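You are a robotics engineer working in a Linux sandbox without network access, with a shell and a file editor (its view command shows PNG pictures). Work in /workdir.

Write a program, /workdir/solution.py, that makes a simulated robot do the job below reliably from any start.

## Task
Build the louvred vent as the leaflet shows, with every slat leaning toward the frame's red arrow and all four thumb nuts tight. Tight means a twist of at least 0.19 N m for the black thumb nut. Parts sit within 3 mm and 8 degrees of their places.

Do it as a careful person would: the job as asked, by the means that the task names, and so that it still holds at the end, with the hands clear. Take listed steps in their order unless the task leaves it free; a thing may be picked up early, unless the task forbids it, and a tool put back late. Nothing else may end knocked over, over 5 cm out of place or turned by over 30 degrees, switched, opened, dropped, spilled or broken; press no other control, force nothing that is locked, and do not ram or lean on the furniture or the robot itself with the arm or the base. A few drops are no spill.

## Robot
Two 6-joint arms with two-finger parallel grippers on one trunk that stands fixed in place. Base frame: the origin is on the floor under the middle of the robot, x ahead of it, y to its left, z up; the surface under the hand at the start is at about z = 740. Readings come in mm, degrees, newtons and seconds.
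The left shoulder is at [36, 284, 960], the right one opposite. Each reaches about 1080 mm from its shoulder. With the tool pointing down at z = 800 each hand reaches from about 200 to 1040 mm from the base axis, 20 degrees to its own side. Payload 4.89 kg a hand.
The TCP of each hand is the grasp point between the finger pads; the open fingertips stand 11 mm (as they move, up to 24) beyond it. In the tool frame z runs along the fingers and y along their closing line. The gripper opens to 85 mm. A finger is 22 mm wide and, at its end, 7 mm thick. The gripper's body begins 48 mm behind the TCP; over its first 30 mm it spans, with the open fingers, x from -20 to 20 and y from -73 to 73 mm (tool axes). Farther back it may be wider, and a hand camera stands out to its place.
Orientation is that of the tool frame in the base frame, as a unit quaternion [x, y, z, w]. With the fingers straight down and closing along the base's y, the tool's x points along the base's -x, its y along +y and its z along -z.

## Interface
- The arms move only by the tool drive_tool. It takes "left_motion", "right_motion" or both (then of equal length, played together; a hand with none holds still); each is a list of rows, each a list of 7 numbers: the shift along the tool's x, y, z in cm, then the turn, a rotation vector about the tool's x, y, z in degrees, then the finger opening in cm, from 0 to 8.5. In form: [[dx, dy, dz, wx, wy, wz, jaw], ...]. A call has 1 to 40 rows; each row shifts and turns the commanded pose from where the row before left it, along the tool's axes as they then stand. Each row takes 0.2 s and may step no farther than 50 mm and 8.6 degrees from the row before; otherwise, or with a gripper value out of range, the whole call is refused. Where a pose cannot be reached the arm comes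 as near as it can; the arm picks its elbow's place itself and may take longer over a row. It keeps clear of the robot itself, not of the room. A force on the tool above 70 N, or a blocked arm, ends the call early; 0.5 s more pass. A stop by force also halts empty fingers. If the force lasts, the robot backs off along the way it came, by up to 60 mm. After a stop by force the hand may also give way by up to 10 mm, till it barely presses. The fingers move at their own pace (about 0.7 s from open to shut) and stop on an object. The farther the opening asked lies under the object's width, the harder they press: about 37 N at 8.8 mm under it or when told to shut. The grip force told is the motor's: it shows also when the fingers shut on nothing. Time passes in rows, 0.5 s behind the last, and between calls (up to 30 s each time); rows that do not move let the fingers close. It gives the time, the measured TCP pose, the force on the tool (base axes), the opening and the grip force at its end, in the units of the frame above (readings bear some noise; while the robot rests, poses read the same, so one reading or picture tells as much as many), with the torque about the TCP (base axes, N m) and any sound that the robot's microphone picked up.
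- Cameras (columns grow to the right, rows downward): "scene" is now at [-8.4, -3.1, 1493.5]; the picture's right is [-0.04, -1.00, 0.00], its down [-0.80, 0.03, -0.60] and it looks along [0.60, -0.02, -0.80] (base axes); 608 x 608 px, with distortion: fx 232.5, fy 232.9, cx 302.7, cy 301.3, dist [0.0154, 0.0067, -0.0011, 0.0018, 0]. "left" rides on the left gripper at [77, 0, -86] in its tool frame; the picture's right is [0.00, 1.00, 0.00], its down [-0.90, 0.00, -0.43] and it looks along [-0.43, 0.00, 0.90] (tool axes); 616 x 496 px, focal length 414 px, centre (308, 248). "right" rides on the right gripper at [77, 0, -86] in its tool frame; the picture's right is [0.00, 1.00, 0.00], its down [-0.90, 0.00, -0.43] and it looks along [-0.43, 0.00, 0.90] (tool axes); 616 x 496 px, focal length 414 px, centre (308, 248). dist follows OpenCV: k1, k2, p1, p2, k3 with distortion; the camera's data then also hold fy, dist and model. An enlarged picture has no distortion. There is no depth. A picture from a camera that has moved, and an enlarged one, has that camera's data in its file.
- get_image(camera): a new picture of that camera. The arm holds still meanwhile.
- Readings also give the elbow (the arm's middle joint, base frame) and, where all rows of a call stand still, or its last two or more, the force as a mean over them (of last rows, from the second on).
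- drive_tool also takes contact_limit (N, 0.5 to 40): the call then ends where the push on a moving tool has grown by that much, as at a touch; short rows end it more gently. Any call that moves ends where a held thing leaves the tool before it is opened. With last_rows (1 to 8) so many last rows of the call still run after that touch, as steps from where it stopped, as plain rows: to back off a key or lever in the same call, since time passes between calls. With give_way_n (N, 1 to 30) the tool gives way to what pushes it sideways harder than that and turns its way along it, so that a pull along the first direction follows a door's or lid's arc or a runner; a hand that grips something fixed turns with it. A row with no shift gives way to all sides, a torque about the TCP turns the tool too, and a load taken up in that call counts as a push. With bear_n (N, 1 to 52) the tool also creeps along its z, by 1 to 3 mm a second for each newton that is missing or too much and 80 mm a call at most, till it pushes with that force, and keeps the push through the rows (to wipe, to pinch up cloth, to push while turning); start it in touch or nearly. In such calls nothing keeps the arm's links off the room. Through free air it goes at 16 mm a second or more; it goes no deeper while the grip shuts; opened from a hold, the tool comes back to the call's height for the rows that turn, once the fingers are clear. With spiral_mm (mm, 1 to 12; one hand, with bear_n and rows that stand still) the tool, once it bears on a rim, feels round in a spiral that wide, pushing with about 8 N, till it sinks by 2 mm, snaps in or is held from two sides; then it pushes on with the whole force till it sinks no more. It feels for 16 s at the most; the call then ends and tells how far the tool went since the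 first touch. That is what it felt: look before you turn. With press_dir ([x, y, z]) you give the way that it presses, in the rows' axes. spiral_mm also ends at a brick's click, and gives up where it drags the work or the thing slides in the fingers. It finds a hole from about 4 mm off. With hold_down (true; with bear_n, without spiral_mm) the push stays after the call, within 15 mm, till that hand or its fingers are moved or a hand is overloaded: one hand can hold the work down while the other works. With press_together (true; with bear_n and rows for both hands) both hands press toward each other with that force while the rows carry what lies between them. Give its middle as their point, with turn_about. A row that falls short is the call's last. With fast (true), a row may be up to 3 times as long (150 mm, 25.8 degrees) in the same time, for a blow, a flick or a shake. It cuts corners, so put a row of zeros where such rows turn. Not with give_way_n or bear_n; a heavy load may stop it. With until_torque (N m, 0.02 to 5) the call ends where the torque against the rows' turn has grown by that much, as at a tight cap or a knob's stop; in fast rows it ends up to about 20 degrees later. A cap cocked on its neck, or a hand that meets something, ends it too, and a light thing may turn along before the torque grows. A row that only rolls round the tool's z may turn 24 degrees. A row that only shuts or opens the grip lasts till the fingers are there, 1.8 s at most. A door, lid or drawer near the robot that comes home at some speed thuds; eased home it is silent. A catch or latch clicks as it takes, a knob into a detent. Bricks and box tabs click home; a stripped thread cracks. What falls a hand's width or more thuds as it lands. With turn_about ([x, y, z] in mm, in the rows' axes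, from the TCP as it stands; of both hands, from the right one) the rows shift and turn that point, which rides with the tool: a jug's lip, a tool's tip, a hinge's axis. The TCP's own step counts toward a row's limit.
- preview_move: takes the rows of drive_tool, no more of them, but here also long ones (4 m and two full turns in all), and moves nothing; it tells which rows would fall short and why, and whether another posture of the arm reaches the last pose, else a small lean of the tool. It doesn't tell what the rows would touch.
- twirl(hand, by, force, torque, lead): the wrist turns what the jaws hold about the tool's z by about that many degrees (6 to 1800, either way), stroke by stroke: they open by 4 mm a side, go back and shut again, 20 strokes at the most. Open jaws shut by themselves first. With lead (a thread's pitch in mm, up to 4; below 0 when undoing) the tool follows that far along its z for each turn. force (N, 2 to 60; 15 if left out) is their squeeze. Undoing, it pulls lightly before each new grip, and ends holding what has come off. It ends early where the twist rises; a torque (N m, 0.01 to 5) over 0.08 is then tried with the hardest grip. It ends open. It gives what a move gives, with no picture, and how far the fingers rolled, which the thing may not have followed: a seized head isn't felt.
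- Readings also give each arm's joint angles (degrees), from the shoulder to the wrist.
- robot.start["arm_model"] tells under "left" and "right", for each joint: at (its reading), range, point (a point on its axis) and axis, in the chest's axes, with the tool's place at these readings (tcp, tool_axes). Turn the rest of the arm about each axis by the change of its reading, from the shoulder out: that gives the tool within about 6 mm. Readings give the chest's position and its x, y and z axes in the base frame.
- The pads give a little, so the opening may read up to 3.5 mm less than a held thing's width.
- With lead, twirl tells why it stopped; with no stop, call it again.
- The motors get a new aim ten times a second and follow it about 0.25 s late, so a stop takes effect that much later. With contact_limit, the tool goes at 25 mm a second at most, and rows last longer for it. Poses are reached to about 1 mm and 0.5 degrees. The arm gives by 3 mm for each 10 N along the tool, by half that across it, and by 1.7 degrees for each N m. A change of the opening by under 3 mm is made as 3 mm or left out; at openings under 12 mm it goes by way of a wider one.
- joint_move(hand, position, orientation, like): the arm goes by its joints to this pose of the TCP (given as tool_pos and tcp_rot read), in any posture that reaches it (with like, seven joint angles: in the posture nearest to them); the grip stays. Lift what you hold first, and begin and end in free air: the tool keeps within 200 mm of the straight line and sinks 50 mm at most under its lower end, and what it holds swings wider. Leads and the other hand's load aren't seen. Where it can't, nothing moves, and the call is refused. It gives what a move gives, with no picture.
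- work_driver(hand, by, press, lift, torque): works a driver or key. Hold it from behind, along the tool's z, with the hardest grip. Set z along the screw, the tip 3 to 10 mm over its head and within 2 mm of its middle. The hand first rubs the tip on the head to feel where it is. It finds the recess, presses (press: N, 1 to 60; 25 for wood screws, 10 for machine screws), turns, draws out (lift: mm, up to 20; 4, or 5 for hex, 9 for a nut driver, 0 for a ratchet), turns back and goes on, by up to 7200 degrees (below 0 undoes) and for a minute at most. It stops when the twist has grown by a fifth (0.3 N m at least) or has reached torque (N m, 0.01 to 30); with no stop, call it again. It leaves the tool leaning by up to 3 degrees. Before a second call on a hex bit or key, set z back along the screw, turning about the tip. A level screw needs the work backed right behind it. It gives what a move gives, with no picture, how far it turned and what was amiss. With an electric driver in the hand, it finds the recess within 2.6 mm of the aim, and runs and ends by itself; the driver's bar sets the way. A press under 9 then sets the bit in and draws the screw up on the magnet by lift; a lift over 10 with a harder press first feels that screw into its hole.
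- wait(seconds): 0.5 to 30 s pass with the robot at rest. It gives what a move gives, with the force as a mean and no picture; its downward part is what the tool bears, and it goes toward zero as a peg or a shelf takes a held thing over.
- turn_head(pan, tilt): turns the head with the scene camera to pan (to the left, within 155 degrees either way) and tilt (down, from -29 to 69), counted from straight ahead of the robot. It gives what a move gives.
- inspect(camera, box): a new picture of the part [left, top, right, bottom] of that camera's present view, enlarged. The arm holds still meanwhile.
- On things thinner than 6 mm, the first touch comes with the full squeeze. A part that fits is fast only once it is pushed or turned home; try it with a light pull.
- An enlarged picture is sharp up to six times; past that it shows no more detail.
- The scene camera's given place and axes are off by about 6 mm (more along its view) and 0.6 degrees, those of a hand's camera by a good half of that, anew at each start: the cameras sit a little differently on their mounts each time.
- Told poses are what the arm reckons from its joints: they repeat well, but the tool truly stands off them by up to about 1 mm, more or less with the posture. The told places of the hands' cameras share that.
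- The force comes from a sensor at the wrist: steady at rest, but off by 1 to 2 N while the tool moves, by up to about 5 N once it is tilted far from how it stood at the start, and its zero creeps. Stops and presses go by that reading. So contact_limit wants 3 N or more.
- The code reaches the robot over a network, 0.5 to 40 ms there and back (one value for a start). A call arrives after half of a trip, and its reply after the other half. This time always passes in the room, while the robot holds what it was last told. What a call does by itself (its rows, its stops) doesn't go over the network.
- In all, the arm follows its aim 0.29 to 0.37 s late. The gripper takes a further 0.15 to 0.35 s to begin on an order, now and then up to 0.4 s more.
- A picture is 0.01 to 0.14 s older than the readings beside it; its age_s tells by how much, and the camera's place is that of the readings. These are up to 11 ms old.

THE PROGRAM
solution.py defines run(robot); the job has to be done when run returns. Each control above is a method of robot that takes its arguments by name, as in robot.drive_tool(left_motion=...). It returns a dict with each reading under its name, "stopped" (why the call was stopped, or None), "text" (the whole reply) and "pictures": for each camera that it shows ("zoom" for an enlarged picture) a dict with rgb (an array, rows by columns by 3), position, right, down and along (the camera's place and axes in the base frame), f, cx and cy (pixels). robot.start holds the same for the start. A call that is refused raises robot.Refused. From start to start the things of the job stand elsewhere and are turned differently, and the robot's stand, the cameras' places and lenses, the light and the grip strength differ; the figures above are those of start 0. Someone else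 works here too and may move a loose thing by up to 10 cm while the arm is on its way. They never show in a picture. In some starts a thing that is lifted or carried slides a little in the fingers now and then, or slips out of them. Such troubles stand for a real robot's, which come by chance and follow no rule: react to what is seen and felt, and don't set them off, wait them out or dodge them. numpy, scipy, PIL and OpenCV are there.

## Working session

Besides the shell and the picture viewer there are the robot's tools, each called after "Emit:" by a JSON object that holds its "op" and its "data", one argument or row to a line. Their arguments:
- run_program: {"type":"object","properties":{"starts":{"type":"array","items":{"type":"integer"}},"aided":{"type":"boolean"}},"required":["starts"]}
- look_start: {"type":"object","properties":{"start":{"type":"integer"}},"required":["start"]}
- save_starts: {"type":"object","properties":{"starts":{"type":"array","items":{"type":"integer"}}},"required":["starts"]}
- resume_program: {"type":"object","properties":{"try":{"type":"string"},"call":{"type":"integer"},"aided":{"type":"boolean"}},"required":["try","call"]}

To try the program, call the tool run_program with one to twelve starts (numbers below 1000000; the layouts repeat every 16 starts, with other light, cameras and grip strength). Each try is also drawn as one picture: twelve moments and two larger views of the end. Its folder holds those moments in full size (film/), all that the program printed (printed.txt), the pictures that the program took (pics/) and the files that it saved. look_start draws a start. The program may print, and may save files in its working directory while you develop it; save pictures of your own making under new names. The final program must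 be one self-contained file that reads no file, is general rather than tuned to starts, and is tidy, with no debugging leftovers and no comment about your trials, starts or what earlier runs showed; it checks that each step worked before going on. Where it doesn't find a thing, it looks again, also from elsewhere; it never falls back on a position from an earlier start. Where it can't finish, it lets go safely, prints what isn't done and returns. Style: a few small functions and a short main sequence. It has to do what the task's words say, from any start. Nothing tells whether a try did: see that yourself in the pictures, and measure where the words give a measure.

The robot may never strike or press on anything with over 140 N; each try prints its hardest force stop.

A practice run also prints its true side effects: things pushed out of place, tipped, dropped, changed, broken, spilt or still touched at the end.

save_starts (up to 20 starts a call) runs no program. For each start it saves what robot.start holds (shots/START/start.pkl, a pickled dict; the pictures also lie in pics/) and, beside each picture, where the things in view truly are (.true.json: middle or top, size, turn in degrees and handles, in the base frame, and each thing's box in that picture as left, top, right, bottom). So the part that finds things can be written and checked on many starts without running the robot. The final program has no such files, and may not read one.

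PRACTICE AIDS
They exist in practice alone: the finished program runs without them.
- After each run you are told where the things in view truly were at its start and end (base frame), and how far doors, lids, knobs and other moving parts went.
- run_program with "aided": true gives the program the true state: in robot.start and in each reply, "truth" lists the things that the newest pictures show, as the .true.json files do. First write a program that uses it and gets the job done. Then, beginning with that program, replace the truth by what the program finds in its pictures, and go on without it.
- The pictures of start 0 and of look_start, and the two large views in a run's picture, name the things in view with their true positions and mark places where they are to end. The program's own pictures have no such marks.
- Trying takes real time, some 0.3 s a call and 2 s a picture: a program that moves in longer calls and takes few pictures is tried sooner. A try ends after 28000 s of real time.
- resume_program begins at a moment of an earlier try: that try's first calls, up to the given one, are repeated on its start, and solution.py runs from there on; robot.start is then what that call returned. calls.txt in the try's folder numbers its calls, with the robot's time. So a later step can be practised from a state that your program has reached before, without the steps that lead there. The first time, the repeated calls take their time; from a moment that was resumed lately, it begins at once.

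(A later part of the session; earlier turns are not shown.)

```bash
cd /workdir && rm -rf tmp/src_v9 && cp -r src tmp/src_v9 && cp solution.py tmp/solution_v9.py && cat src/00_geometry.py src/10_shapes.py src/20_vision.py | grep -v '# dev$'
```

```text
"""Builds the louvred vent: combs, slats, sleeves, guard and thumb nuts, in the leaflet's order.

Lengths are in mm, angles in degrees, poses are 4 x 4 matrices in the base frame.
"""
from collections import Counter
from contextlib import suppress
from functools import cache, cached_property
from itertools import product
from typing import NamedTuple

import cv2
import numpy as np
from numpy.linalg import inv, norm
from scipy.fft import irfft2, next_fast_len, rfft2
from scipy.spatial import ConvexHull
from scipy.spatial.transform import Rotation

cv2.setNumThreads(1)

TABLE = 740
SIDES = (-1, 1)


# ---------------------------------------------------------------- geometry

def shift(x=0, y=0, z=0):
    pose = np.eye(4)
    pose[:3, 3] = x, y, z
    return pose


def turn(x=0, y=0, z=0):
    pose = np.eye(4)
    pose[:3, :3] = cv2.Rodrigues(np.radians([x, y, z]))[0]
    return pose


def turn_of(pose):
    return Rotation.from_matrix(pose[:3, :3]).as_rotvec(degrees=True)


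def apply(pose, points):
    return np.asarray(points) @ pose[:3, :3].T + pose[:3, 3]


def motion(step):
    return shift(*step[:3]) @ turn(*step[3:])


def level(pose):
    """Upright axes at a pose's origin, with y along the heading of the pose's y."""
    return shift(*pose[:3, 3]) @ turn(z=np.degrees(np.arctan2(-pose[0, 1], pose[1, 1])))


def on_table(pose):
    return shift(z=TABLE - pose[2, 3]) @ level(pose)


def apart(one, other):
    """How much two poses differ, a turn counting as the way that it moves a point 30 mm from the middle."""
    return norm((one - other) * (30, 30, 30, 1))


def wrapped(angle):
    return (angle + 180) % 360 - 180


def unit(vectors):
    return vectors / (norm(vectors, axis=-1, keepdims=True) + 1e-9)


class Solid:
    """A convex body: its corners, the planes that bound it and points along its edges."""

    def __init__(self, corners):
        self.corners = np.array(corners, float)
        hull = ConvexHull(self.corners)
        self.planes, self.triangles = np.unique(hull.equations.round(4), axis=0), self.corners[hull.simplices]

    def points(self):
        return np.vstack([np.linspace(a, b, int(norm(b - a) / 3) + 2)
                          for triangle in self.triangles for a, b in zip(triangle, np.roll(triangle, 1, 0))])


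def box(xs, ys, zs):
    return Solid(list(product(xs, ys, zs)))


def prism(outline, zs):
    return Solid([(x, y, z) for x, y in outline for z in zs])


def rod(radius, zs, x=0, y=0, facets=20):
    angles = np.arange(facets) * 2 * np.pi / facets
    return prism(zip(x + radius * np.cos(angles), y + radius * np.sin(angles)), zs)


def hull(*solids):
    return Solid(np.vstack([solid.corners for solid in solids]))


def pierced(solids, eye, points, reach):
    """Which rays from the eye meet a solid within reach times the way to their point."""
    planes = np.vstack([solid.planes for solid in solids]).astype('f4')
    firsts = np.cumsum([0] + [len(solid.planes) for solid in solids[:-1]])
    slope = planes[:, :3] @ (points - eye).T.astype('f4') + np.float32(1e-9)
    way = -(planes[:, :3] @ eye + planes[:, 3]).astype('f4')[:, None] / slope
    enter = np.maximum.reduceat(np.where(slope < 0, way, 0), firsts)
    leave = np.minimum.reduceat(np.where(slope > 0, way, reach), firsts)
    return (np.maximum(enter, 0) < np.minimum(leave, reach)).any(0)


def gap(solids, points):
    """The least distance from the solids to the points; below zero where they overlap."""
    return min((points @ solid.planes[:, :3].T + solid.planes[:, 3]).max(1).min(initial=99) for solid in solids)


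def first(entry):
    return entry[0]


def best(scored):
    return max(scored, key=first)[1]


# ---------------------------------------------------------------- shapes

# Mixes of red, green and blue in which a colour stands out. Metal may stand out either way.
TINTS = {'teal': (-1, .5, .5), 'dark': (-.5, -.4, -.1), 'black': (-1.1, -.3, .75), 'pale': (-1, 0, 1.3),
         'red': (1, -1, 0), 'grey': (-1.2, 0, 1.2), 'bright': (0, .3, .7), 'metal': (-1.3, 0, 1.8)}
STUDS = [(104 * i, 58 * j) for i, j in ((-1, -1), (1, 1), (1, -1), (-1, 1))]
SLOTS = (np.arange(8) - 3.5) * 21


class Shape:
    """A rigid kind of thing. Its body and each mark on it is a tint with convex solids.

    rests lists how it usually lies, as a turn about its y and a height; tumbles lists the turns that it may have
    on top of other things. It looks alike every period degrees.
    """

    def __init__(self, name, body, *marks, rests=((0, 0),), tumbles=(0,), period=180):
        self.name, self.solids, self.period = name, body[1], period
        self.layers = [layer for layer in (body, *marks) if layer[0]]
        self.holes, self.pins = ([solid for tint, solids in marks if tint == kind for solid in solids]
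                                 for kind in ('dark', 'metal'))
        self.rests = [shift(z=TABLE + height) @ turn(y=tilt) for tilt, height in rests]
        self.corners = np.vstack([solid.corners for solid in self.solids])
        self.radius = norm(self.corners, axis=1).max()
        self.odd_rests = [shift(z=lift) @ self.resting(turn(y=tilt)) for lift in (4, 26, 52) for tilt in tumbles]
        if period:                                              # long things also lean on others or lie on the studs
            self.odd_rests += [shift(z=lift) @ self.resting(turn(x=pitch) @ turn(y=tilt))
                               for tilt, _ in rests[:3] for lift, pitch in ((2, 13), (63, 0))]

    def resting(self, attitude):
        return shift(*-attitude[:2, 3], TABLE - self.bottom(attitude)) @ attitude

    def bottom(self, pose):
        return apply(pose, self.corners)[:, 2].min()

    @cached_property
    def points(self):
        points = np.vstack([solid.points() for solid in self.solids + self.pins])
        return points[np.unique((points / 1.5).round(), axis=0, return_index=True)[1]]


def frame_shape():
    """The tray's sides are in the shade, so they are cut away under its white top faces."""
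    profile, tray = [(0, 7), (2, 7), (6, 2), (8, 2)], []
    for s in SIDES:
        tray += [box((-124, 124), (45 * s, 76 * s), (1.9, 2)), box((90 * s, 124 * s), (-76, 76), (1.9, 2)),
                 Solid([(i * (130 - inset), s * (82 - inset), z) for i in SIDES for inset, z in profile]),
                 Solid([(s * (130 - inset), i * (82 - inset), z) for i in SIDES for inset, z in profile])]
    arrow = prism([(124, 0), (98, 22), (98, -22)], (2, 2.3))
    studs = [hull(rod(3, (2, 58), x, y, 10), rod(1.9, (58, 63), x, y, 10)) for x, y in STUDS]
    return Shape('frame', ('bright', tray), ('red', [arrow]), ('metal', studs), period=360)


def comb_shape():
    body = [box((-11, 11), (-116, 116), (-10, -8))]
    for wall in (-11, -9), (9, 11):
        body.append(box(wall, (-116, 116), (-10, -4)))
        for a, b in zip([-116, *(SLOTS + 1.2)], [*(SLOTS - 1.2), 116]):
            top = [(a + 1.7 * (a > -116), 10), (b - 1.7 * (b < 116), 10)]
            body.append(Solid([(x, y, z) for y, z in [*product((a, b), (-5, 8)), *top] for x in wall]))
    return Shape('comb', ('black', body), rests=[(0, 10), (90, 11), (180, 10)], tumbles=(0, 45, 90))


def slat_shape():
    blade = Solid([(6.15 * s + .65 * t, y, 7.4 * s - .55 * t) for s, t, y in product(SIDES, SIDES, (-43.8, 43.8))])
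    foot, tab = box((-7, -5.3), (-71.6, 71.6), (-19.8, -7.4)), box((5.3, 7), (-43.8, 43.8), (7.4, 19.8))
    return Shape('slat', ('teal', [foot, blade, tab]), period=360,
                 rests=[(66.4, 3.4), (3, 29), (-113.6, 3.4), (30, 15)], tumbles=range(-180, 180, 30))


def guard_shape():
    plate = prism([(x * i, y * j) for x, y in ((64, 118), (69.7, 115.7), (72, 110))
                   for i, j in product(SIDES, SIDES)], (0, 2))
    holes = [rod(4, (2, 2.1), y, x) for x, y in STUDS]
    return Shape('guard', ('grey', [plate, box((-9, 9), (-45, 45), (2, 22))]), ('metal', holes), tumbles=(0, 15, 30))


def rack_shape():
    rails, tops = ([box((50 * s, 66 * s), (-125, 125), (low, 21)) for s in SIDES] for low in (0, 20.9))
    screws = [rod(3.5, (6, 6.1), 30 * i, 119 * j) for i, j in product(SIDES, SIDES)]
    return Shape('rack', (None, [box((-68, 68), (-125, 125), (0, 6)), *rails]), ('bright', tops),
                 ('pale', [box((-50, 50), (-125, 125), (6, 6.1))]), ('dark', screws))


def plate_shape():
    screws = [rod(3.5, (6, 6.1), 42 * i, 102 * j) for i, j in product(SIDES, SIDES)]
    pins = [rod(2.5, (6, 18), 28, y, 10) for y in (-82.5, -27.5, 27.5, 82.5)]
    return Shape('pin plate', ('bright', [box((-50, 50), (-110, 110), (5.9, 6))]), ('dark', screws), ('metal', pins),
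                 period=360)


def finger_tip(width):
    """How far the fingertips stand beyond the TCP at an opening."""
    return np.sqrt(57.5 ** 2 - (width / 2 - 5.7) ** 2) - 33.2


@cache
def pads_shape(width):
    rounded = [(6 + 5 * np.cos(a), 5 * np.sin(a) - 4.5) for a in np.radians(range(0, 91, 30))]
    return Shape('pads', ('dark', [
        Solid([(i * x, s * (width / 2 + y), finger_tip(width) + z)
               for x, z in [(11, -37), *rounded] for i in SIDES for y in (0, 6.7)]) for s in SIDES]))


@cache
def hand_shape(width):
    tip, inner, body = finger_tip(width), width / 2, []
    for s in SIDES:
        body.append(Solid([(x, s * (inner + y), tip - z) for x in (-7.5, 7.5)
                           for y, z in ((6, 6), (11.5, 6), (14, 14), (14, 38), (6, 38))]))
        body.append(Solid([(i * x, s * y, z) for i in SIDES for x, y, z in
                           ((14, inner + 2, tip - 40), (14, inner + 14, tip - 38), (14, inner + 34, tip - 48),
                            (20, 73, -60), (20, 60, -80), (20, inner / 2, -80))]))
    return Shape('hand', ('dark', body))


WRIST = [box((-20, 20), (-45, 45), (-80, -48)), box((-56, 42), (-45, 45), (-170, -78)),
         box((40, 96), (-28, 28), (-130, -70)), rod(65, (-310, -170), facets=8)]
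TRAY = box((-130, 130), (-82, 82), (0, 7))
FRAME, COMB, SLAT, GUARD = frame_shape(), comb_shape(), slat_shape(), guard_shape()
SLEEVE = Shape('sleeve', ('metal', [rod(7, (-23, 23))]), ('metal', [rod(7, (23 * s, 23.1 * s)) for s in SIDES]),
               *2 * [('dark', [rod(3.5, (23 * s, 23.1 * s)) for s in SIDES])],      # its surest mark counts twice
               rests=[(0, 23), (90, 7)], tumbles=(0, 30, 60, 90), period=0)
NUT = Shape('nut', ('black', [hull(rod(12.7, (-2, 7)), rod(11.7, (7, 8))), rod(7, (-8, -2))]),
            ('dark', [rod(3.25, (8 * s, 8.1 * s)) for s in SIDES]),
            rests=[(0, 8), (44, 10.6), (180, 8), (90, 13)], tumbles=(0, 44, 180, 90, 135), period=0)
RACK, PLATE = rack_shape(), plate_shape()
LEAFLET = Shape('leaflet', ('pale', [box((0, 4), (-210, 210), (z, z + 20)) for z in range(0, 320, 20)]),
                rests=[(30, 4)], period=360)


# ---------------------------------------------------------------- measuring in pictures

class View:
    """A pinhole picture with the camera's pose and the shapes that always block its sight."""

    def __init__(self, rgb, camera, focal, centre, blockers=()):
        self.rgb, self.camera, self.focal, self.centre = rgb.astype('f4'), camera, focal, np.array(centre)
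        self.blockers, self.tinted = list(blockers), {}

    def pixels(self, points):
        """Where points given in the camera's axes show."""
        return points[..., :2] / np.maximum(points[..., 2:], 1) * self.focal + self.centre

    def point(self, pixel, height):
        """The point at a height that shows at a pixel."""
        ray = self.camera[:3, :3] @ [*(pixel - self.centre) / self.focal, 1]
        return self.camera[:3, 3] + ray * (height - self.camera[2, 3]) / ray[2]

    def shows(self, pixels, margin=3):
        return ((pixels > margin) & (pixels < np.array(self.rgb.shape[1::-1]) - margin)).all(-1)

    def sample(self, tint, pixels):
        if tint not in self.tinted:
            mix = self.rgb @ np.float32(TINTS[tint])
            if tint == 'black':                                 # teal would pass for black in that mix
                mix -= 1.3 * (self.rgb[..., 1] - self.rgb[..., 0] - 5).clip(0)
            self.tinted[tint] = cv2.GaussianBlur(mix, (0, 0), .7)
        return cv2.remap(self.tinted[tint], pixels.astype('f4'), None, cv2.INTER_LINEAR,
                         borderMode=cv2.BORDER_REPLICATE)


def rim(view, solid, seen):
    """Points along a solid's silhouette, closer on its short sides, with their outward directions in the picture."""
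    flat = view.pixels(apply(seen, solid.corners))
    order = cv2.convexHull(flat.astype('f4'), returnPoints=False)[:, 0]
    order = np.append(order, order[0])
    sides = np.diff(flat[order], axis=0)
    run = np.append(0, np.cumsum(np.minimum(norm(sides, axis=1), 900) ** .5))
    at = np.interp(np.arange(.5, run[-1]), run, np.arange(len(run)))
    side, part = at.astype(int), (at % 1)[:, None]
    points = solid.corners[order[side]] * (1 - part) + solid.corners[order[side + 1]] * part
    return points, unit(sides[side, ::-1] * [1, -1])


def may_overlap(view, *pair):
    rays = [pose[:3, 3] - view.camera[:3, 3] for _, pose in pair]
    return norm(unit(rays[0]) - unit(rays[1])) < sum(shape.radius / norm(ray) for (shape, _), ray in zip(pair, rays))


def outline(view, shape, pose, others=()):
    """The visible outline of a shape: for each layer its tint, points and outward directions."""
    seen, layers = inv(view.camera) @ pose, []
    eye = inv(seen)[:3, 3]
    others = [*view.blockers, *(other for other in others if may_overlap(view, (shape, pose), other))]
    for tint, solids in shape.layers:
        points, outward = map(np.vstack, zip(*(rim(view, solid, seen) for solid in solids)))
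        ahead = apply(seen, points)
        beside = points + (outward * ahead[:, 2:] * 1.5 / view.focal) @ seen[:2, :3]
        keep = view.shows(view.pixels(ahead)) & (ahead[:, 2] > 20)
        if solids is shape.solids:
            keep[keep] = ~pierced(solids, eye, beside[keep], 9)
        else:
            keep[keep] = ~pierced(shape.solids, eye, points[keep], .998)
        for other, place in others:
            there = inv(place) @ pose
            keep[keep] = ~pierced(other.solids, apply(there, eye), apply(there, beside[keep]), .99)
        if keep.any():
            layers.append((tint, points[keep], outward[keep]))
    return layers


def edges(view, tint, pixels, outward, reach):
    """How far outward of each pixel the tint falls off, and how sure that edge is (0 to 1)."""
    steps = np.arange(-reach - 2, reach + 2.1)
    spots = pixels[:, None] + steps[:, None] * outward[:, None]
    profiles = np.array([view.sample(mix, spots) for mix in (tint, 'bright')])
    fall, dimming = profiles[..., :-2] - profiles[..., 2:]
    if tint == 'metal':
        fall = np.hypot(fall, .7 * dimming) * (view.sample('teal', spots[:, :-2]) < 25)
    before, middle, after = fall[:, :-2], fall[:, 1:-1], fall[:, 2:]
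    peaks = np.where((middle >= before) & (middle > after), middle, 0).clip(0)
    top = np.arange(len(pixels)), (peaks * np.exp(-.5 * (steps[2:-2] / reach) ** 2)).argmax(1)
    fine = (before - after)[top] / np.minimum(2 * (before - 2 * middle + after)[top], -1e-3)
    return steps[2:-2][top[1]] + fine.clip(-1, 1), peaks[top] ** 2 / (peaks[top] ** 2 + 10 ** 2)


def solve(marks, poses, spread, values, reach):
    """Moves the values till the outlines lie on the pictures' edges; also gives the share that does.

    marks holds a view and an outline for each pose, in camera axes, that poses(values) gives.
    spread says how far each value may be from zero.
    """
    def project(values):
        return [view.pixels(apply(seen, points))
                for (view, layers), seen in zip(marks, poses(values)) for _, points, _ in layers]

    strands = [(view, tint, outward) for view, layers in marks for tint, _, outward in layers]
    if not strands:
        return values, 0
    normals, pixels = np.vstack([outward for *_, outward in strands]), project(values)
    found = [edges(view, tint, at, outward, reach) for (view, tint, outward), at in zip(strands, pixels)]
    (offset, sure), pixels = map(np.hstack, zip(*found)), np.vstack(pixels)
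    slopes = np.array([((np.vstack(project(values + step)) - pixels) * normals).sum(1) / .01
                       for step in .01 * np.eye(len(values))]).T
    stiffness, change = 1 / np.square(spread), np.zeros(len(values))
    for scale in np.geomspace(reach, max(.7, reach / 4), 5):
        weight = sure / (1 + ((offset - slopes @ change) / scale) ** 2) ** 2 / 4
        change = np.linalg.solve(slopes.T * weight @ slopes + np.diag(stiffness),
                                 slopes.T * weight @ offset - stiffness * values)
    return values + change, np.mean(sure * np.exp(-.5 * (offset - slopes @ change) ** 2 / 1.2 ** 2))


def fit(views, shape, pose, spread, others=(), pivot=None, riders=(), reaches=(8, 4, 2, 2)):
    """The pose near the given one at which a shape best matches the views, and how well (0 to 1).

    spread says how far it may shift along and turn about the axes of the pivot.
    riders are shapes that move with it, each with its pose on it.
    """
    pivot = level(pose) if pivot is None else pivot
    step, rest = np.zeros(6), inv(pivot) @ pose
    pairs = list(product(views, [(shape, np.eye(4)), *riders]))
    cameras = np.array([inv(view.camera) @ pivot for view, _ in pairs])
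    seats = np.array([rest @ seat for _, (_, seat) in pairs])
    for reach in reaches:
        marks = [(view, outline(view, kind, pivot @ motion(step) @ rest @ seat,
                                [other for other in others if kind is shape or other[0] is not kind]))
                 for view, (kind, seat) in pairs]
        step, match = solve(marks, lambda x: cameras @ motion(x) @ seats, spread, step, reach)
    return pivot @ motion(step) @ rest, match


def silhouette(view, solids, pose, corner=(0, 0), size=None, scale=1):
    """The part of a window of the picture that the solids cover."""
    seen, mask = inv(view.camera) @ pose, np.zeros(size or view.rgb.shape[:2], 'u1')
    for solid in solids:
        flat = (view.pixels(apply(seen, solid.corners)) - corner) / scale
        cv2.fillConvexPoly(mask, cv2.convexHull(np.int32(flat * 16)), 1, shift=4)
    return mask


def edge_sources(view, tint, corner, size, scale, within):
    """A window whose sum over an area is the length of that area's border at which the tint falls off."""
    grid = np.arange(size * 2) * scale / 2 - scale / 4
    grid = np.float32(np.dstack(np.meshgrid(grid, grid)) + corner)
    down, right = np.gradient(cv2.resize(cv2.GaussianBlur(view.sample(tint, grid), (0, 0), 1.5), (size, size)))
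    gain = 1 / np.sqrt(down ** 2 + right ** 2 + 8 ** 2)
    if within is not None:
        gain *= cv2.remap(within, grid[::2, ::2], None, cv2.INTER_NEAREST)
    return -np.gradient(down * gain, axis=0) - np.gradient(right * gain, axis=1)


def slide(view, shape, poses, margin, within=None):
    """Slides each pose sideways by up to margin mm to where it suits the picture; gives (score, pose) pairs."""
    middle = apply(inv(view.camera), poses[0][:3, 3])
    zoom = view.focal / middle[2]
    scale = max(1, zoom * shape.radius / 36)
    half, slack = int(1.2 * shape.radius * zoom / scale) + 2, int(margin * zoom / scale) + 1
    centre, size, found = view.pixels(middle), next_fast_len(2 * (half + slack), True), []
    sources = {tint: rfft2(edge_sources(view, tint, centre - (half + slack) * scale, size, scale, within))
               for tint, _ in shape.layers}
    for pose in poses:
        eye, total = apply(inv(pose), view.camera[:3, 3]), 0
        for tint, solids in shape.layers:
            if solids is not shape.solids:
                hidden = pierced(shape.solids, eye, np.array([solid.corners.mean(0) for solid in solids]), .999)
                solids = [solid for solid, gone in zip(solids, hidden) if not gone]
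            mask = silhouette(view, solids, pose, centre - half * scale, (size, size), scale).astype('f4')
            along = irfft2(sources[tint] * rfft2(mask).conj(), mask.shape)[:2 * slack + 1, :2 * slack + 1]
            total += (abs(along) if tint == 'metal' else along) - .3 * np.hypot(*np.gradient(mask)).sum()
        _, score, _, peak = cv2.minMaxLoc(total)
        pixel = view.pixels(apply(inv(view.camera), pose[:3, 3])) + (np.array(peak) - slack) * scale
        found.append((score, shift(*view.point(pixel, pose[2, 3]) - pose[:3, 3]) @ pose))
    return found
```

Emit:
{"op": "run_program", "data": {
  "starts": [2012,2013,2014,2015,2016,2017,2018,2019,2020,2021,2022,2023]
}}

```text
start 2012: the program ran to its end; ended at 1765 s after 634 calls; force stops 0; side effects: none; picture: runs/041_start2012/film.png
truly, at the start (base frame, mm): vent frame middle [672.0, -35.0, 771.0], turned -174.0 degrees; slotted comb middle [611.0, 348.0, 750.0], turned 80.0 degrees; slotted comb middle [674.0, 255.0, 750.0], turned -88.0 degrees; louvre slat middle [935.0, 447.0, 744.0], turned -10.0 degrees; louvre slat middle [825.0, 347.0, 769.0], turned 90.0 degrees; louvre slat middle [740.0, 463.0, 744.0], turned 124.0 degrees; louvre slat middle [825.0, 273.0, 769.0], turned -90.0 degrees; louvre slat middle [825.0, 243.0, 769.0], turned -90.0 degrees; louvre slat middle [710.0, 288.0, 744.0], turned -178.0 degrees; louvre slat middle [825.0, 183.0, 769.0], turned -90.0 degrees; louvre slat middle [801.0, 122.0, 747.0], turned 119.0 degrees; spacer sleeve middle [637.0, -316.0, 769.0], turned -42.0 degrees; spacer sleeve middle [843.0, -31.0, 763.0], turned 161.0 degrees; spacer sleeve middle [577.0, -363.0, 763.0], turned -48.0 degrees; spacer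 sleeve middle [677.0, -259.0, 769.0], turned 64.0 degrees; finger guard middle [899.0, -384.0, 751.0], turned -164.0 degrees
truly, at the end (base frame, mm): vent frame middle [671.0, -35.0, 771.0], turned -174.0 degrees; slotted comb middle [677.0, -93.0, 752.0], turned -174.0 degrees; slotted comb middle [666.0, 23.0, 752.0], turned -174.0 degrees; louvre slat middle [613.0, -42.0, 768.0], turned -174.0 degrees; louvre slat middle [675.0, -34.0, 768.0], turned -174.0 degrees; louvre slat middle [634.0, -39.0, 768.0], turned -174.0 degrees; louvre slat middle [738.0, -28.0, 768.0], turned -174.0 degrees; louvre slat middle [717.0, -30.0, 768.0], turned -174.0 degrees; louvre slat middle [655.0, -36.0, 768.0], turned -174.0 degrees; louvre slat middle [696.0, -33.0, 768.0], turned -174.0 degrees; louvre slat middle [592.0, -42.0, 768.0], turned -174.0 degrees; spacer sleeve middle [562.0, 12.0, 767.0], turned -20.0 degrees; spacer sleeve middle [780.0, -83.0, 767.0], turned 4.0 degrees; spacer sleeve middle [769.0, 32.0, 767.0], turned 3.0 degrees; spacer sleeve middle [574.0, -102.0, 767.0], turned 130.0 degrees; finger guard middle [672.0, -34.0, 801.0], turned 5.0 degrees
Looking again: the slat has slipped out
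The vent is built and its nuts are tight.

start 2013: the program ran to its end; ended at 2204 s after 807 calls; force stops 0; side effects: none; picture: runs/041_start2013/film.png
truly, at the start (base frame, mm): vent frame middle [712.0, 15.0, 771.0], turned -95.0 degrees; slotted comb middle [505.0, 316.0, 750.0], turned -77.0 degrees; slotted comb middle [575.0, 305.0, 750.0], turned -89.0 degrees; louvre slat middle [710.0, 545.0, 744.0], turned 53.0 degrees; louvre slat middle [725.0, 397.0, 769.0], turned 90.0 degrees; louvre slat middle [654.0, 462.0, 744.0], turned -83.0 degrees; louvre slat middle [725.0, 323.0, 769.0], turned -90.0 degrees; louvre slat middle [613.0, 312.0, 744.0], turned -178.0 degrees; louvre slat middle [479.0, 52.0, 744.0], turned -167.0 degrees; louvre slat middle [725.0, 233.0, 769.0], turned -90.0 degrees; louvre slat middle [725.0, 203.0, 769.0], turned -90.0 degrees; spacer sleeve middle [546.0, -97.0, 763.0], turned 56.0 degrees; spacer sleeve middle [502.0, -139.0, 763.0], turned 140.0 degrees; spacer sleeve middle [461.0, -138.0, 763.0], turned 56.0 degrees; spacer sleeve middle [488.0, -79.0, 763.0], turned 23.0 degrees; finger guard middle [721.0, -261.0, 751.0], turned -91.0 degrees
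truly, at the end (base frame, mm): vent frame middle [712.0, 15.0, 771.0], turned -94.0 degrees; slotted comb middle [655.0, 20.0, 752.0], turned -94.0 degrees; slotted comb middle [770.0, 11.0, 752.0], turned -94.0 degrees; louvre slat middle [711.0, -23.0, 768.0], turned -94.0 degrees; louvre slat middle [713.0, 19.0, 768.0], turned -94.0 degrees; louvre slat middle [708.0, -44.0, 768.0], turned -94.0 degrees; louvre slat middle [717.0, 82.0, 768.0], turned -94.0 degrees; louvre slat middle [707.0, -64.0, 768.0], turned -94.0 degrees; louvre slat middle [712.0, -2.0, 768.0], turned -94.0 degrees; louvre slat middle [715.0, 61.0, 768.0], turned -94.0 degrees; louvre slat middle [715.0, 40.0, 768.0], turned -94.0 degrees; spacer sleeve middle [647.0, -84.0, 767.0], turned 144.0 degrees; finger guard middle [711.0, 14.0, 801.0], turned -94.0 degrees; black thumb nut middle [778.0, 115.0, 800.0], turned 20.0 degrees; black thumb nut middle [646.0, -84.0, 800.0], turned -11.0 degrees; black thumb nut middle [662.0, 124.0, 800.0], turned 59.0 degrees
Looking again: the sleeve has slipped out
Looking again: the guard does not sit in its place
The vent is built and its nuts are tight.

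start 2014: the program ran to its end; ended at 1803 s after 622 calls; force stops 0; side effects: none; picture: runs/041_start2014/film.png
truly, at the start (base frame, mm): vent frame middle [704.0, -81.0, 771.0], turned -121.0 degrees; slotted comb middle [517.0, 71.0, 750.0], turned -83.0 degrees; slotted comb middle [608.0, 236.0, 750.0], turned -90.0 degrees; louvre slat middle [780.0, 393.0, 744.0], turned 70.0 degrees; louvre slat middle [725.0, 297.0, 769.0], turned 90.0 degrees; louvre slat middle [833.0, 158.0, 744.0], turned -173.0 degrees; louvre slat middle [725.0, 223.0, 769.0], turned -90.0 degrees; louvre slat middle [725.0, 193.0, 769.0], turned -90.0 degrees; louvre slat middle [725.0, 163.0, 769.0], turned -90.0 degrees; louvre slat middle [725.0, 133.0, 769.0], turned -90.0 degrees; louvre slat middle [725.0, 103.0, 769.0], turned -90.0 degrees; spacer sleeve middle [514.0, -192.0, 763.0], turned 100.0 degrees; spacer sleeve middle [468.0, -206.0, 763.0], turned 83.0 degrees; spacer sleeve middle [519.0, -143.0, 763.0], turned 76.0 degrees; spacer sleeve middle [517.0, -518.0, 763.0], turned 103.0 degrees; finger guard middle [755.0, -471.0, 751.0], turned 153.0 degrees
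truly, at the end (base frame, mm): vent frame middle [703.0, -80.0, 771.0], turned -121.0 degrees; slotted comb middle [754.0, -110.0, 752.0], turned -121.0 degrees; slotted comb middle [654.0, -50.0, 752.0], turned -121.0 degrees; louvre slat middle [685.0, -113.0, 768.0], turned -121.0 degrees; louvre slat middle [673.0, -131.0, 768.0], turned -121.0 degrees; louvre slat middle [728.0, -41.0, 768.0], turned -121.0 degrees; louvre slat middle [717.0, -59.0, 768.0], turned -121.0 degrees; louvre slat middle [705.0, -76.0, 768.0], turned -121.0 degrees; louvre slat middle [738.0, -23.0, 768.0], turned -121.0 degrees; louvre slat middle [695.0, -95.0, 768.0], turned -121.0 degrees; spacer sleeve middle [807.0, -20.0, 767.0], turned -126.0 degrees; spacer sleeve middle [700.0, -199.0, 767.0], turned -143.0 degrees; spacer sleeve middle [601.0, -140.0, 767.0], turned -74.0 degrees; spacer sleeve middle [707.0, 40.0, 767.0], turned -139.0 degrees; finger guard middle [704.0, -80.0, 801.0], turned 59.0 degrees; black thumb nut middle [807.0, -21.0, 800.0], turned 102.0 degrees
The vent is built and its nuts are tight.

start 2015: the program ran to its end; ended at 1769 s after 654 calls; force stops 0; side effects: none; picture: runs/041_start2015/film.png
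truly, at the start (base frame, mm): vent frame middle [636.0, -65.0, 771.0], turned -88.0 degrees; slotted comb middle [453.0, 279.0, 750.0], turned -100.0 degrees; slotted comb middle [521.0, 204.0, 750.0], turned -85.0 degrees; louvre slat middle [675.0, 327.0, 769.0], turned 90.0 degrees; louvre slat middle [675.0, 297.0, 769.0], turned 90.0 degrees; louvre slat middle [573.0, 453.0, 744.0], turned 133.0 degrees; louvre slat middle [786.0, 64.0, 744.0], turned 0.0 degrees; louvre slat middle [636.0, 223.0, 768.0], turned -90.0 degrees; louvre slat middle [675.0, 163.0, 769.0], turned -90.0 degrees; louvre slat middle [675.0, 133.0, 769.0], turned -90.0 degrees; louvre slat middle [794.0, -108.0, 744.0], turned -8.0 degrees; spacer sleeve middle [541.0, -575.0, 763.0], turned 24.0 degrees; spacer sleeve middle [421.0, -354.0, 763.0], turned 95.0 degrees; spacer sleeve middle [707.0, -234.0, 763.0], turned -80.0 degrees; spacer sleeve middle [522.0, -334.0, 769.0], turned -102.0 degrees; finger guard middle [718.0, -466.0, 751.0], turned -78.0 degrees
truly, at the end (base frame, mm): vent frame middle [636.0, -65.0, 771.0], turned -88.0 degrees; slotted comb middle [694.0, -63.0, 752.0], turned 92.0 degrees; slotted comb middle [578.0, -67.0, 752.0], turned -88.0 degrees; louvre slat middle [637.0, -82.0, 768.0], turned -88.0 degrees; louvre slat middle [636.0, -61.0, 768.0], turned -88.0 degrees; louvre slat middle [638.0, -103.0, 768.0], turned -88.0 degrees; louvre slat middle [637.0, -124.0, 768.0], turned -88.0 degrees; louvre slat middle [634.0, -40.0, 768.0], turned -88.0 degrees; louvre slat middle [635.0, -19.0, 768.0], turned -88.0 degrees; louvre slat middle [634.0, 2.0, 768.0], turned -88.0 degrees; louvre slat middle [639.0, -145.0, 768.0], turned -88.0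 degrees; spacer sleeve middle [574.0, 36.0, 767.0], turned 131.0 degrees; spacer sleeve middle [691.0, 40.0, 767.0], turned 24.0 degrees; finger guard middle [637.0, -66.0, 801.0], turned -88.0 degrees; black thumb nut middle [574.0, 37.0, 800.0], turned 1.0 degrees; black thumb nut middle [581.0, -171.0, 800.0], turned -96.0 degrees
Looking again: the slat has slipped out
Looking again: the fingers have no hold of the guard
The vent is built and its nuts are tight.

start 2016: the program ran to its end; ended at 1844 s after 669 calls; force stops 0; side effects: none; picture: runs/041_start2016/film.png
truly, at the start (base frame, mm): vent frame middle [744.0, -106.0, 771.0], turned -93.0 degrees; slotted comb middle [536.0, 230.0, 750.0], turned -95.0 degrees; slotted comb middle [601.0, 220.0, 750.0], turned -92.0 degrees; louvre slat middle [621.0, 430.0, 744.0], turned 157.0 degrees; louvre slat middle [913.0, 299.0, 744.0], turned 3.0 degrees; louvre slat middle [775.0, 267.0, 769.0], turned 90.0 degrees; louvre slat middle [775.0, 223.0, 769.0], turned -90.0 degrees; louvre slat middle [775.0, 193.0, 769.0], turned -90.0 degrees; louvre slat middle [887.0, 60.0, 744.0], turned -12.0 degrees; louvre slat middle [542.0, -24.0, 744.0], turned -157.0 degrees; louvre slat middle [732.0, 73.0, 752.0], turned 102.0 degrees; spacer sleeve middle [555.0, -148.0, 763.0], turned -162.0 degrees; spacer sleeve middle [600.0, -148.0, 763.0], turned 129.0 degrees; spacer sleeve middle [521.0, -174.0, 763.0], turned 72.0 degrees; spacer sleeve middle [802.0, -346.0, 763.0], turned 9.0 degrees; finger guard middle [799.0, -493.0, 751.0], turned -26.0 degrees
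truly, at the end (base frame, mm): vent frame middle [742.0, -106.0, 771.0], turned -92.0 degrees; slotted comb middle [800.0, -109.0, 752.0], turned -93.0 degrees; slotted comb middle [684.0, -104.0, 752.0], turned 88.0 degrees; louvre slat middle [742.0, -123.0, 768.0], turned -92.0 degrees; louvre slat middle [738.0, -186.0, 768.0], turned -92.0 degrees; louvre slat middle [745.0, -40.0, 768.0], turned -92.0 degrees; louvre slat middle [744.0, -61.0, 768.0], turned -92.0 degrees; louvre slat middle [743.0, -81.0, 768.0], turned -92.0 degrees; louvre slat middle [739.0, -165.0, 768.0], turned -92.0 degrees; louvre slat middle [741.0, -102.0, 768.0], turned -92.0 degrees; louvre slat middle [740.0, -144.0, 768.0], turned -92.0 degrees; spacer sleeve middle [796.0, -212.0, 767.0], turned -82.0 degrees; spacer sleeve middle [805.0, -5.0, 767.0], turned -98.0 degrees; finger guard middle [743.0, -107.0, 801.0], turned -92.0 degrees; black thumb nut middle [805.0, -5.0, 800.0], turned -177.0 degrees; black thumb nut middle [689.0, 0.0, 800.0], turned 95.0 degrees
Looking again: the comb has slipped out
Looking again: the slat has slipped out
The vent is built and its nuts are tight.

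start 2017: the program ran to its end; ended at 1765 s after 607 calls; force stops 0; side effects: none; picture: runs/041_start2017/film.png
truly, at the start (base frame, mm): vent frame middle [725.0, -80.0, 771.0], turned -90.0 degrees; slotted comb middle [582.0, 168.0, 750.0], turned -89.0 degrees; slotted comb middle [640.0, 257.0, 750.0], turned -92.0 degrees; louvre slat middle [730.0, 431.0, 744.0], turned 23.0 degrees; louvre slat middle [775.0, 297.0, 769.0], turned 90.0 degrees; louvre slat middle [909.0, 334.0, 744.0], turned 165.0 degrees; louvre slat middle [775.0, 223.0, 769.0], turned -90.0 degrees; louvre slat middle [775.0, 193.0, 769.0], turned -90.0 degrees; louvre slat middle [544.0, -9.0, 744.0], turned -109.0 degrees; louvre slat middle [775.0, 133.0, 769.0], turned -90.0 degrees; louvre slat middle [775.0, 103.0, 769.0], turned -90.0 degrees; spacer sleeve middle [901.0, -124.0, 763.0], turned -18.0 degrees; spacer sleeve middle [845.0, -73.0, 763.0], turned 29.0 degrees; spacer sleeve middle [558.0, -556.0, 763.0], turned 111.0 degrees; spacer sleeve middle [595.0, -63.0, 763.0], turned -132.0 degrees; finger guard middle [880.0, -445.0, 751.0], turned 161.0 degrees
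truly, at the end (base frame, mm): vent frame middle [725.0, -80.0, 771.0], turned -90.0 degrees; slotted comb middle [782.0, -80.0, 752.0], turned -90.0 degrees; slotted comb middle [666.0, -79.0, 752.0], turned 90.0 degrees; louvre slat middle [724.0, -118.0, 768.0], turned -90.0 degrees; louvre slat middle [725.0, -13.0, 768.0], turned -90.0 degrees; louvre slat middle [725.0, -139.0, 768.0], turned -90.0 degrees; louvre slat middle [725.0, -34.0, 768.0], turned -90.0 degrees; louvre slat middle [725.0, -55.0, 768.0], turned -90.0 degrees; louvre slat middle [723.0, -160.0, 768.0], turned -90.0 degrees; louvre slat middle [725.0, -76.0, 768.0], turned -90.0 degrees; louvre slat middle [725.0, -97.0, 768.0], turned -90.0 degrees; spacer sleeve middle [783.0, -184.0, 767.0], turned 22.0 degrees; finger guard middle [725.0, -80.0, 801.0], turned 90.0 degrees; black thumb nut middle [783.0, 24.0, 800.0], turned -58.0 degrees; black thumb nut middle [782.0, -184.0, 800.0], turned -51.0 degrees; black thumb nut middle [666.0, -184.0, 800.0], turned 136.0 degrees
The vent is built and its nuts are tight.

start 2018: the program ran to its end; ended at 1810 s after 620 calls; force stops 0; side effects: none; picture: runs/041_start2018/film.png
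truly, at the start (base frame, mm): vent frame middle [675.0, -76.0, 771.0], turned -102.0 degrees; slotted comb middle [513.0, 237.0, 750.0], turned -84.0 degrees; slotted comb middle [594.0, 213.0, 750.0], turned -94.0 degrees; louvre slat middle [725.0, 327.0, 769.0], turned 90.0 degrees; louvre slat middle [707.0, 297.0, 769.0], turned 90.0 degrees; louvre slat middle [725.0, 410.0, 744.0], turned -89.0 degrees; louvre slat middle [725.0, 223.0, 769.0], turned -90.0 degrees; louvre slat middle [725.0, 193.0, 769.0], turned -90.0 degrees; louvre slat middle [447.0, 146.0, 744.0], turned -176.0 degrees; louvre slat middle [725.0, 133.0, 769.0], turned -90.0 degrees; louvre slat middle [725.0, 103.0, 769.0], turned -90.0 degrees; spacer sleeve middle [458.0, -333.0, 763.0], turned -98.0 degrees; spacer sleeve middle [572.0, -505.0, 763.0], turned -179.0 degrees; spacer sleeve middle [468.0, -165.0, 763.0], turned -66.0 degrees; spacer sleeve middle [664.0, -245.0, 763.0], turned 166.0 degrees; finger guard middle [801.0, -421.0, 751.0], turned -167.0 degrees
truly, at the end (base frame, mm): vent frame middle [675.0, -77.0, 771.0], turned -103.0 degrees; slotted comb middle [731.0, -89.0, 752.0], turned -103.0 degrees; slotted comb middle [617.0, -64.0, 752.0], turned 77.0 degrees; louvre slat middle [667.0, -114.0, 768.0], turned -103.0 degrees; louvre slat middle [671.0, -93.0, 768.0], turned -103.0 degrees; louvre slat middle [658.0, -155.0, 768.0], turned -103.0 degrees; louvre slat middle [685.0, -32.0, 768.0], turned -103.0 degrees; louvre slat middle [688.0, -11.0, 768.0], turned -103.0 degrees; louvre slat middle [661.0, -134.0, 768.0], turned -103.0 degrees; louvre slat middle [680.0, -52.0, 768.0], turned -103.0 degrees; louvre slat middle [675.0, -73.0, 768.0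], turned -103.0 degrees; spacer sleeve middle [595.0, -165.0, 767.0], turned 11.0 degrees; spacer sleeve middle [641.0, 38.0, 767.0], turned 33.0 degrees; spacer sleeve middle [753.0, 12.0, 767.0], turned 26.0 degrees; spacer sleeve middle [708.0, -191.0, 767.0], turned 56.0 degrees; finger guard middle [676.0, -76.0, 801.0], turned 77.0 degrees
The vent is built and its nuts are tight.

start 2019: the program ran to its end; ended at 1818 s after 666 calls; force stops 0; side effects: none; picture: runs/041_start2019/film.png
truly, at the start (base frame, mm): vent frame middle [631.0, -165.0, 771.0], turned 12.0 degrees; slotted comb middle [449.0, 202.0, 750.0], turned 83.0 degrees; slotted comb middle [520.0, 121.0, 750.0], turned -87.0 degrees; louvre slat middle [812.0, 315.0, 744.0], turned 54.0 degrees; louvre slat middle [628.0, 365.0, 744.0], turned -85.0 degrees; louvre slat middle [675.0, 217.0, 769.0], turned 90.0 degrees; louvre slat middle [675.0, 173.0, 769.0], turned -90.0 degrees; louvre slat middle [675.0, 143.0, 769.0], turned -90.0 degrees; louvre slat middle [675.0, 113.0, 769.0], turned -90.0 degrees; louvre slat middle [555.0, 163.0, 744.0], turned -179.0 degrees; louvre slat middle [675.0, 53.0, 769.0], turned -90.0 degrees; spacer sleeve middle [610.0, -568.0, 763.0], turned 17.0 degrees; spacer sleeve middle [414.0, -438.0, 763.0], turned 163.0 degrees; spacer sleeve middle [733.0, -330.0, 763.0], turned 49.0 degrees; spacer sleeve middle [693.0, -349.0, 763.0], turned -112.0 degrees; finger guard middle [754.0, -504.0, 751.0], turned -94.0 degrees
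truly, at the end (base frame, mm): vent frame middle [630.0, -164.0, 771.0], turned 13.0 degrees; slotted comb middle [618.0, -107.0, 752.0], turned 13.0 degrees; slotted comb middle [644.0, -221.0, 752.0], turned 13.0 degrees; louvre slat middle [668.0, -156.0, 768.0], turned 13.0 degrees; louvre slat middle [688.0, -151.0, 768.0], turned 13.0 degrees; louvre slat middle [586.0, -174.0, 768.0], turned 13.0 degrees; louvre slat middle [627.0, -165.0, 768.0], turned 13.0 degrees; louvre slat middle [648.0, -161.0, 768.0], turned 13.0 degrees; louvre slat middle [565.0, -178.0, 768.0], turned 13.0 degrees; louvre slat middle [709.0, -147.0, 768.0], turned 13.0 degrees; louvre slat middle [606.0, -170.0, 768.0], turned 13.0 degrees; spacer sleeve middle [719.0, -86.0, 767.0], turned 45.0 degrees; spacer sleeve middle [745.0, -198.0, 767.0], turned 49.0 degrees; spacer sleeve middle [542.0, -244.0, 767.0], turned 6.0 degrees; spacer sleeve middle [516.0, -131.0, 767.0], turned -160.0 degrees; finger guard middle [631.0, -164.0, 801.0], turned 13.0 degrees
Looking again: the fingers have no hold of the nut
The vent is built and its nuts are tight.

start 2020: the program ran to its end; ended at 1788 s after 607 calls; force stops 0; side effects: none; picture: runs/041_start2020/film.png
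truly, at the start (base frame, mm): vent frame middle [601.0, -26.0, 771.0], turned 81.0 degrees; slotted comb middle [541.0, 250.0, 750.0], turned 95.0 degrees; slotted comb middle [622.0, 249.0, 750.0], turned -90.0 degrees; louvre slat middle [775.0, 377.0, 769.0], turned 90.0 degrees; louvre slat middle [788.0, 466.0, 744.0], turned -148.0 degrees; louvre slat middle [678.0, 343.0, 744.0], turned 7.0 degrees; louvre slat middle [775.0, 273.0, 769.0], turned -90.0 degrees; louvre slat middle [775.0, 243.0, 769.0], turned -90.0 degrees; louvre slat middle [775.0, 213.0, 769.0], turned -90.0 degrees; louvre slat middle [793.0, 67.0, 744.0], turned 135.0 degrees; louvre slat middle [775.0, 153.0, 769.0], turned -90.0 degrees; spacer sleeve middle [525.0, -216.0, 763.0], turned 16.0 degrees; spacer sleeve middle [516.0, -308.0, 763.0], turned 22.0 degrees; spacer sleeve middle [681.0, -342.0, 763.0], turned 71.0 degrees; spacer sleeve middle [826.0, -102.0, 763.0], turned 15.0 degrees; finger guard middle [787.0, -325.0, 751.0], turned -92.0 degrees
truly, at the end (base frame, mm): vent frame middle [600.0, -26.0, 771.0], turned 81.0 degrees; slotted comb middle [543.0, -17.0, 752.0], turned -99.0 degrees; slotted comb middle [658.0, -34.0, 752.0], turned 81.0 degrees; louvre slat middle [593.0, -71.0, 768.0], turned 81.0 degrees; louvre slat middle [609.0, 33.0, 768.0], turned 81.0 degrees; louvre slat middle [606.0, 12.0, 768.0], turned 81.0 degrees; louvre slat middle [591.0, -92.0, 768.0], turned 81.0 degrees; louvre slat middle [597.0, -50.0, 768.0], turned 81.0 degrees; louvre slat middle [600.0, -29.0, 768.0], turned 81.0 degrees; louvre slat middle [612.0, 54.0, 768.0], turned 81.0 degrees; louvre slat middle [603.0, -9.0, 768.0], turned 81.0 degrees; spacer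 sleeve middle [528.0, -120.0, 767.0], turned -32.0 degrees; finger guard middle [601.0, -25.0, 801.0], turned -99.0 degrees; black thumb nut middle [673.0, 68.0, 800.0], turned 29.0 degrees; black thumb nut middle [558.0, 86.0, 800.0], turned -132.0 degrees; black thumb nut middle [642.0, -137.0, 800.0], turned -115.0 degrees
The vent is built and its nuts are tight.

start 2021: the program ran to its end; ended at 1738 s after 603 calls; force stops 0; side effects: none; picture: runs/041_start2021/film.png
truly, at the start (base frame, mm): vent frame middle [725.0, -26.0, 771.0], turned -89.0 degrees; slotted comb middle [563.0, 231.0, 750.0], turned 92.0 degrees; slotted comb middle [625.0, 243.0, 750.0], turned -86.0 degrees; louvre slat middle [775.0, 377.0, 769.0], turned 90.0 degrees; louvre slat middle [775.0, 347.0, 769.0], turned 90.0 degrees; louvre slat middle [862.0, 303.0, 767.0], turned -92.0 degrees; louvre slat middle [775.0, 273.0, 769.0], turned -90.0 degrees; louvre slat middle [717.0, 482.0, 744.0], turned 49.0 degrees; louvre slat middle [503.0, 199.0, 744.0], turned -174.0 degrees; louvre slat middle [896.0, -51.0, 744.0], turned 24.0 degrees; louvre slat middle [775.0, 153.0, 769.0], turned -90.0 degrees; spacer sleeve middle [637.0, -449.0, 746.0], turned 1.0 degrees; spacer sleeve middle [614.0, -23.0, 763.0], turned 22.0 degrees; spacer sleeve middle [859.0, -161.0, 763.0], turned 151.0 degrees; spacer sleeve middle [681.0, -323.0, 763.0], turned -159.0 degrees; finger guard middle [824.0, -312.0, 751.0], turned -95.0 degrees
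truly, at the end (base frame, mm): vent frame middle [724.0, -26.0, 771.0], turned -89.0 degrees; slotted comb middle [783.0, -25.0, 752.0], turned 91.0 degrees; slotted comb middle [666.0, -28.0, 752.0], turned -89.0 degrees; louvre slat middle [724.0, -1.0, 768.0], turned -89.0 degrees; louvre slat middle [724.0, 20.0, 768.0], turned -89.0 degrees; louvre slat middle [725.0, -43.0, 768.0], turned -89.0 degrees; louvre slat middle [723.0, 40.0, 768.0], turned -89.0 degrees; louvre slat middle [725.0, -64.0, 768.0], turned -89.0 degrees; louvre slat middle [726.0, -85.0, 768.0], turned -89.0 degrees; louvre slat middle [726.0, -106.0, 768.0], turned -89.0 degrees; louvre slat middle [725.0, -22.0, 768.0], turned -89.0 degrees; spacer sleeve middle [780.0, 79.0, 767.0], turned 24.0 degrees; spacer sleeve middle [663.0, 77.0, 767.0], turned 24.0 degrees; finger guard middle [724.0, -26.0, 801.0], turned 92.0 degrees; black thumb nut middle [784.0, -129.0, 800.0], turned -148.0 degrees; black thumb nut middle [780.0, 79.0, 800.0], turned -40.0 degrees
The vent is built and its nuts are tight.

start 2022: the program ran to its end; ended at 2010 s after 776 calls; force stops 0; side effects: none; picture: runs/041_start2022/film.png
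truly, at the start (base frame, mm): vent frame middle [768.0, -87.0, 771.0], turned 176.0 degrees; slotted comb middle [629.0, 156.0, 750.0], turned -92.0 degrees; slotted comb middle [674.0, 142.0, 750.0], turned -92.0 degrees; louvre slat middle [591.0, 101.0, 744.0], turned -4.0 degrees; louvre slat middle [978.0, 238.0, 744.0], turned -103.0 degrees; louvre slat middle [711.0, 282.0, 744.0], turned -178.0 degrees; louvre slat middle [825.0, 173.0, 769.0], turned -90.0 degrees; louvre slat middle [825.0, 143.0, 769.0], turned -90.0 degrees; louvre slat middle [825.0, 113.0, 769.0], turned -90.0 degrees; louvre slat middle [825.0, 83.0, 769.0], turned -90.0 degrees; louvre slat middle [825.0, 53.0, 769.0], turned -90.0 degrees; spacer sleeve middle [619.0, -240.0, 763.0], turned -177.0 degrees; spacer sleeve middle [577.0, -94.0, 763.0], turned 58.0 degrees; spacer sleeve middle [657.0, -584.0, 763.0], turned -54.0 degrees; spacer sleeve middle [726.0, -304.0, 763.0], turned -68.0 degrees; finger guard middle [868.0, -438.0, 751.0], turned -98.0 degrees
truly, at the end (base frame, mm): vent frame middle [754.0, -86.0, 771.0], turned 176.0 degrees; slotted comb middle [751.0, -143.0, 752.0], turned -4.0 degrees; slotted comb middle [759.0, -28.0, 752.0], turned 176.0 degrees; louvre slat middle [800.0, -88.0, 768.0], turned 176.0 degrees; louvre slat middle [696.0, -81.0, 768.0], turned 176.0 degrees; louvre slat middle [779.0, -88.0, 768.0], turned 176.0 degrees; louvre slat middle [758.0, -86.0, 768.0], turned 176.0 degrees; louvre slat middle [737.0, -84.0, 768.0], turned 176.0 degrees; louvre slat middle [716.0, -83.0, 768.0], turned 176.0 degrees; louvre slat middle [821.0, -89.0, 768.0], turned 176.0 degrees; spacer sleeve middle [862.0, -36.0, 767.0], turned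 -37.0 degrees; finger guard middle [753.0, -86.0, 801.0], turned -4.0 degrees; black thumb nut middle [654.0, -21.0, 800.0], turned -128.0 degrees; black thumb nut middle [646.0, -137.0, 800.0], turned -27.0 degrees; black thumb nut middle [854.0, -151.0, 800.0], turned -79.0 degrees; black thumb nut middle [862.0, -35.0, 800.0], turned -83.0 degrees
Looking again: the slat has slipped out
Looking again: the slat has slipped out
Looking again: the slat has slipped out
Looking again: the nut does not go in
The vent is built and its nuts are tight.

start 2023: the program ran to its end; ended at 1786 s after 636 calls; force stops 0; side effects: none; picture: runs/041_start2023/film.png
truly, at the start (base frame, mm): vent frame middle [637.0, -129.0, 771.0], turned -88.0 degrees; slotted comb middle [485.0, 153.0, 750.0], turned -108.0 degrees; slotted comb middle [561.0, 195.0, 750.0], turned -92.0 degrees; louvre slat middle [659.0, 383.0, 744.0], turned 70.0 degrees; louvre slat middle [733.0, 83.0, 769.0], turned -90.0 degrees; louvre slat middle [675.0, 217.0, 769.0], turned 90.0 degrees; louvre slat middle [675.0, 173.0, 769.0], turned -90.0 degrees; louvre slat middle [675.0, 143.0, 769.0], turned -90.0 degrees; louvre slat middle [747.0, -140.0, 744.0], turned -175.0 degrees; louvre slat middle [455.0, -84.0, 744.0], turned -14.0 degrees; louvre slat middle [675.0, 53.0, 769.0], turned -90.0 degrees; spacer sleeve middle [487.0, -219.0, 763.0], turned 66.0 degrees; spacer sleeve middle [521.0, -115.0, 763.0], turned 63.0 degrees; spacer sleeve middle [424.0, -325.0, 763.0], turned 86.0 degrees; spacer sleeve middle [510.0, -76.0, 763.0], turned -137.0 degrees; finger guard middle [747.0, -534.0, 751.0], turned -14.0 degrees
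truly, at the end (base frame, mm): vent frame middle [637.0, -129.0, 771.0], turned -89.0 degrees; slotted comb middle [695.0, -128.0, 752.0], turned 91.0 degrees; slotted comb middle [579.0, -130.0, 752.0], turned -89.0 degrees; louvre slat middle [638.0, -188.0, 768.0], turned -89.0 degrees; louvre slat middle [637.0, -146.0, 768.0], turned -89.0 degrees; louvre slat middle [637.0, -125.0, 768.0], turned -89.0 degrees; louvre slat middle [636.0, -83.0, 768.0], turned -89.0 degrees; louvre slat middle [636.0, -62.0, 768.0], turned -89.0 degrees; louvre slat middle [637.0, -209.0, 768.0], turned -89.0 degrees; louvre slat middle [639.0, -167.0, 768.0], turned -89.0 degrees; louvre slat middle [636.0, -104.0, 768.0], turned -89.0 degrees; spacer sleeve middle [577.0, -26.0, 767.0], turned -23.0 degrees; spacer sleeve middle [693.0, -24.0, 767.0], turned -40.0 degrees; spacer sleeve middle [696.0, -232.0, 767.0], turned -33.0 degrees; finger guard middle [637.0, -129.0, 801.0], turned -89.0 degrees; black thumb nut middle [697.0, -232.0, 800.0], turned 29.0 degrees
Looking again: the slat has slipped out
The vent is built and its nuts are tight.
```

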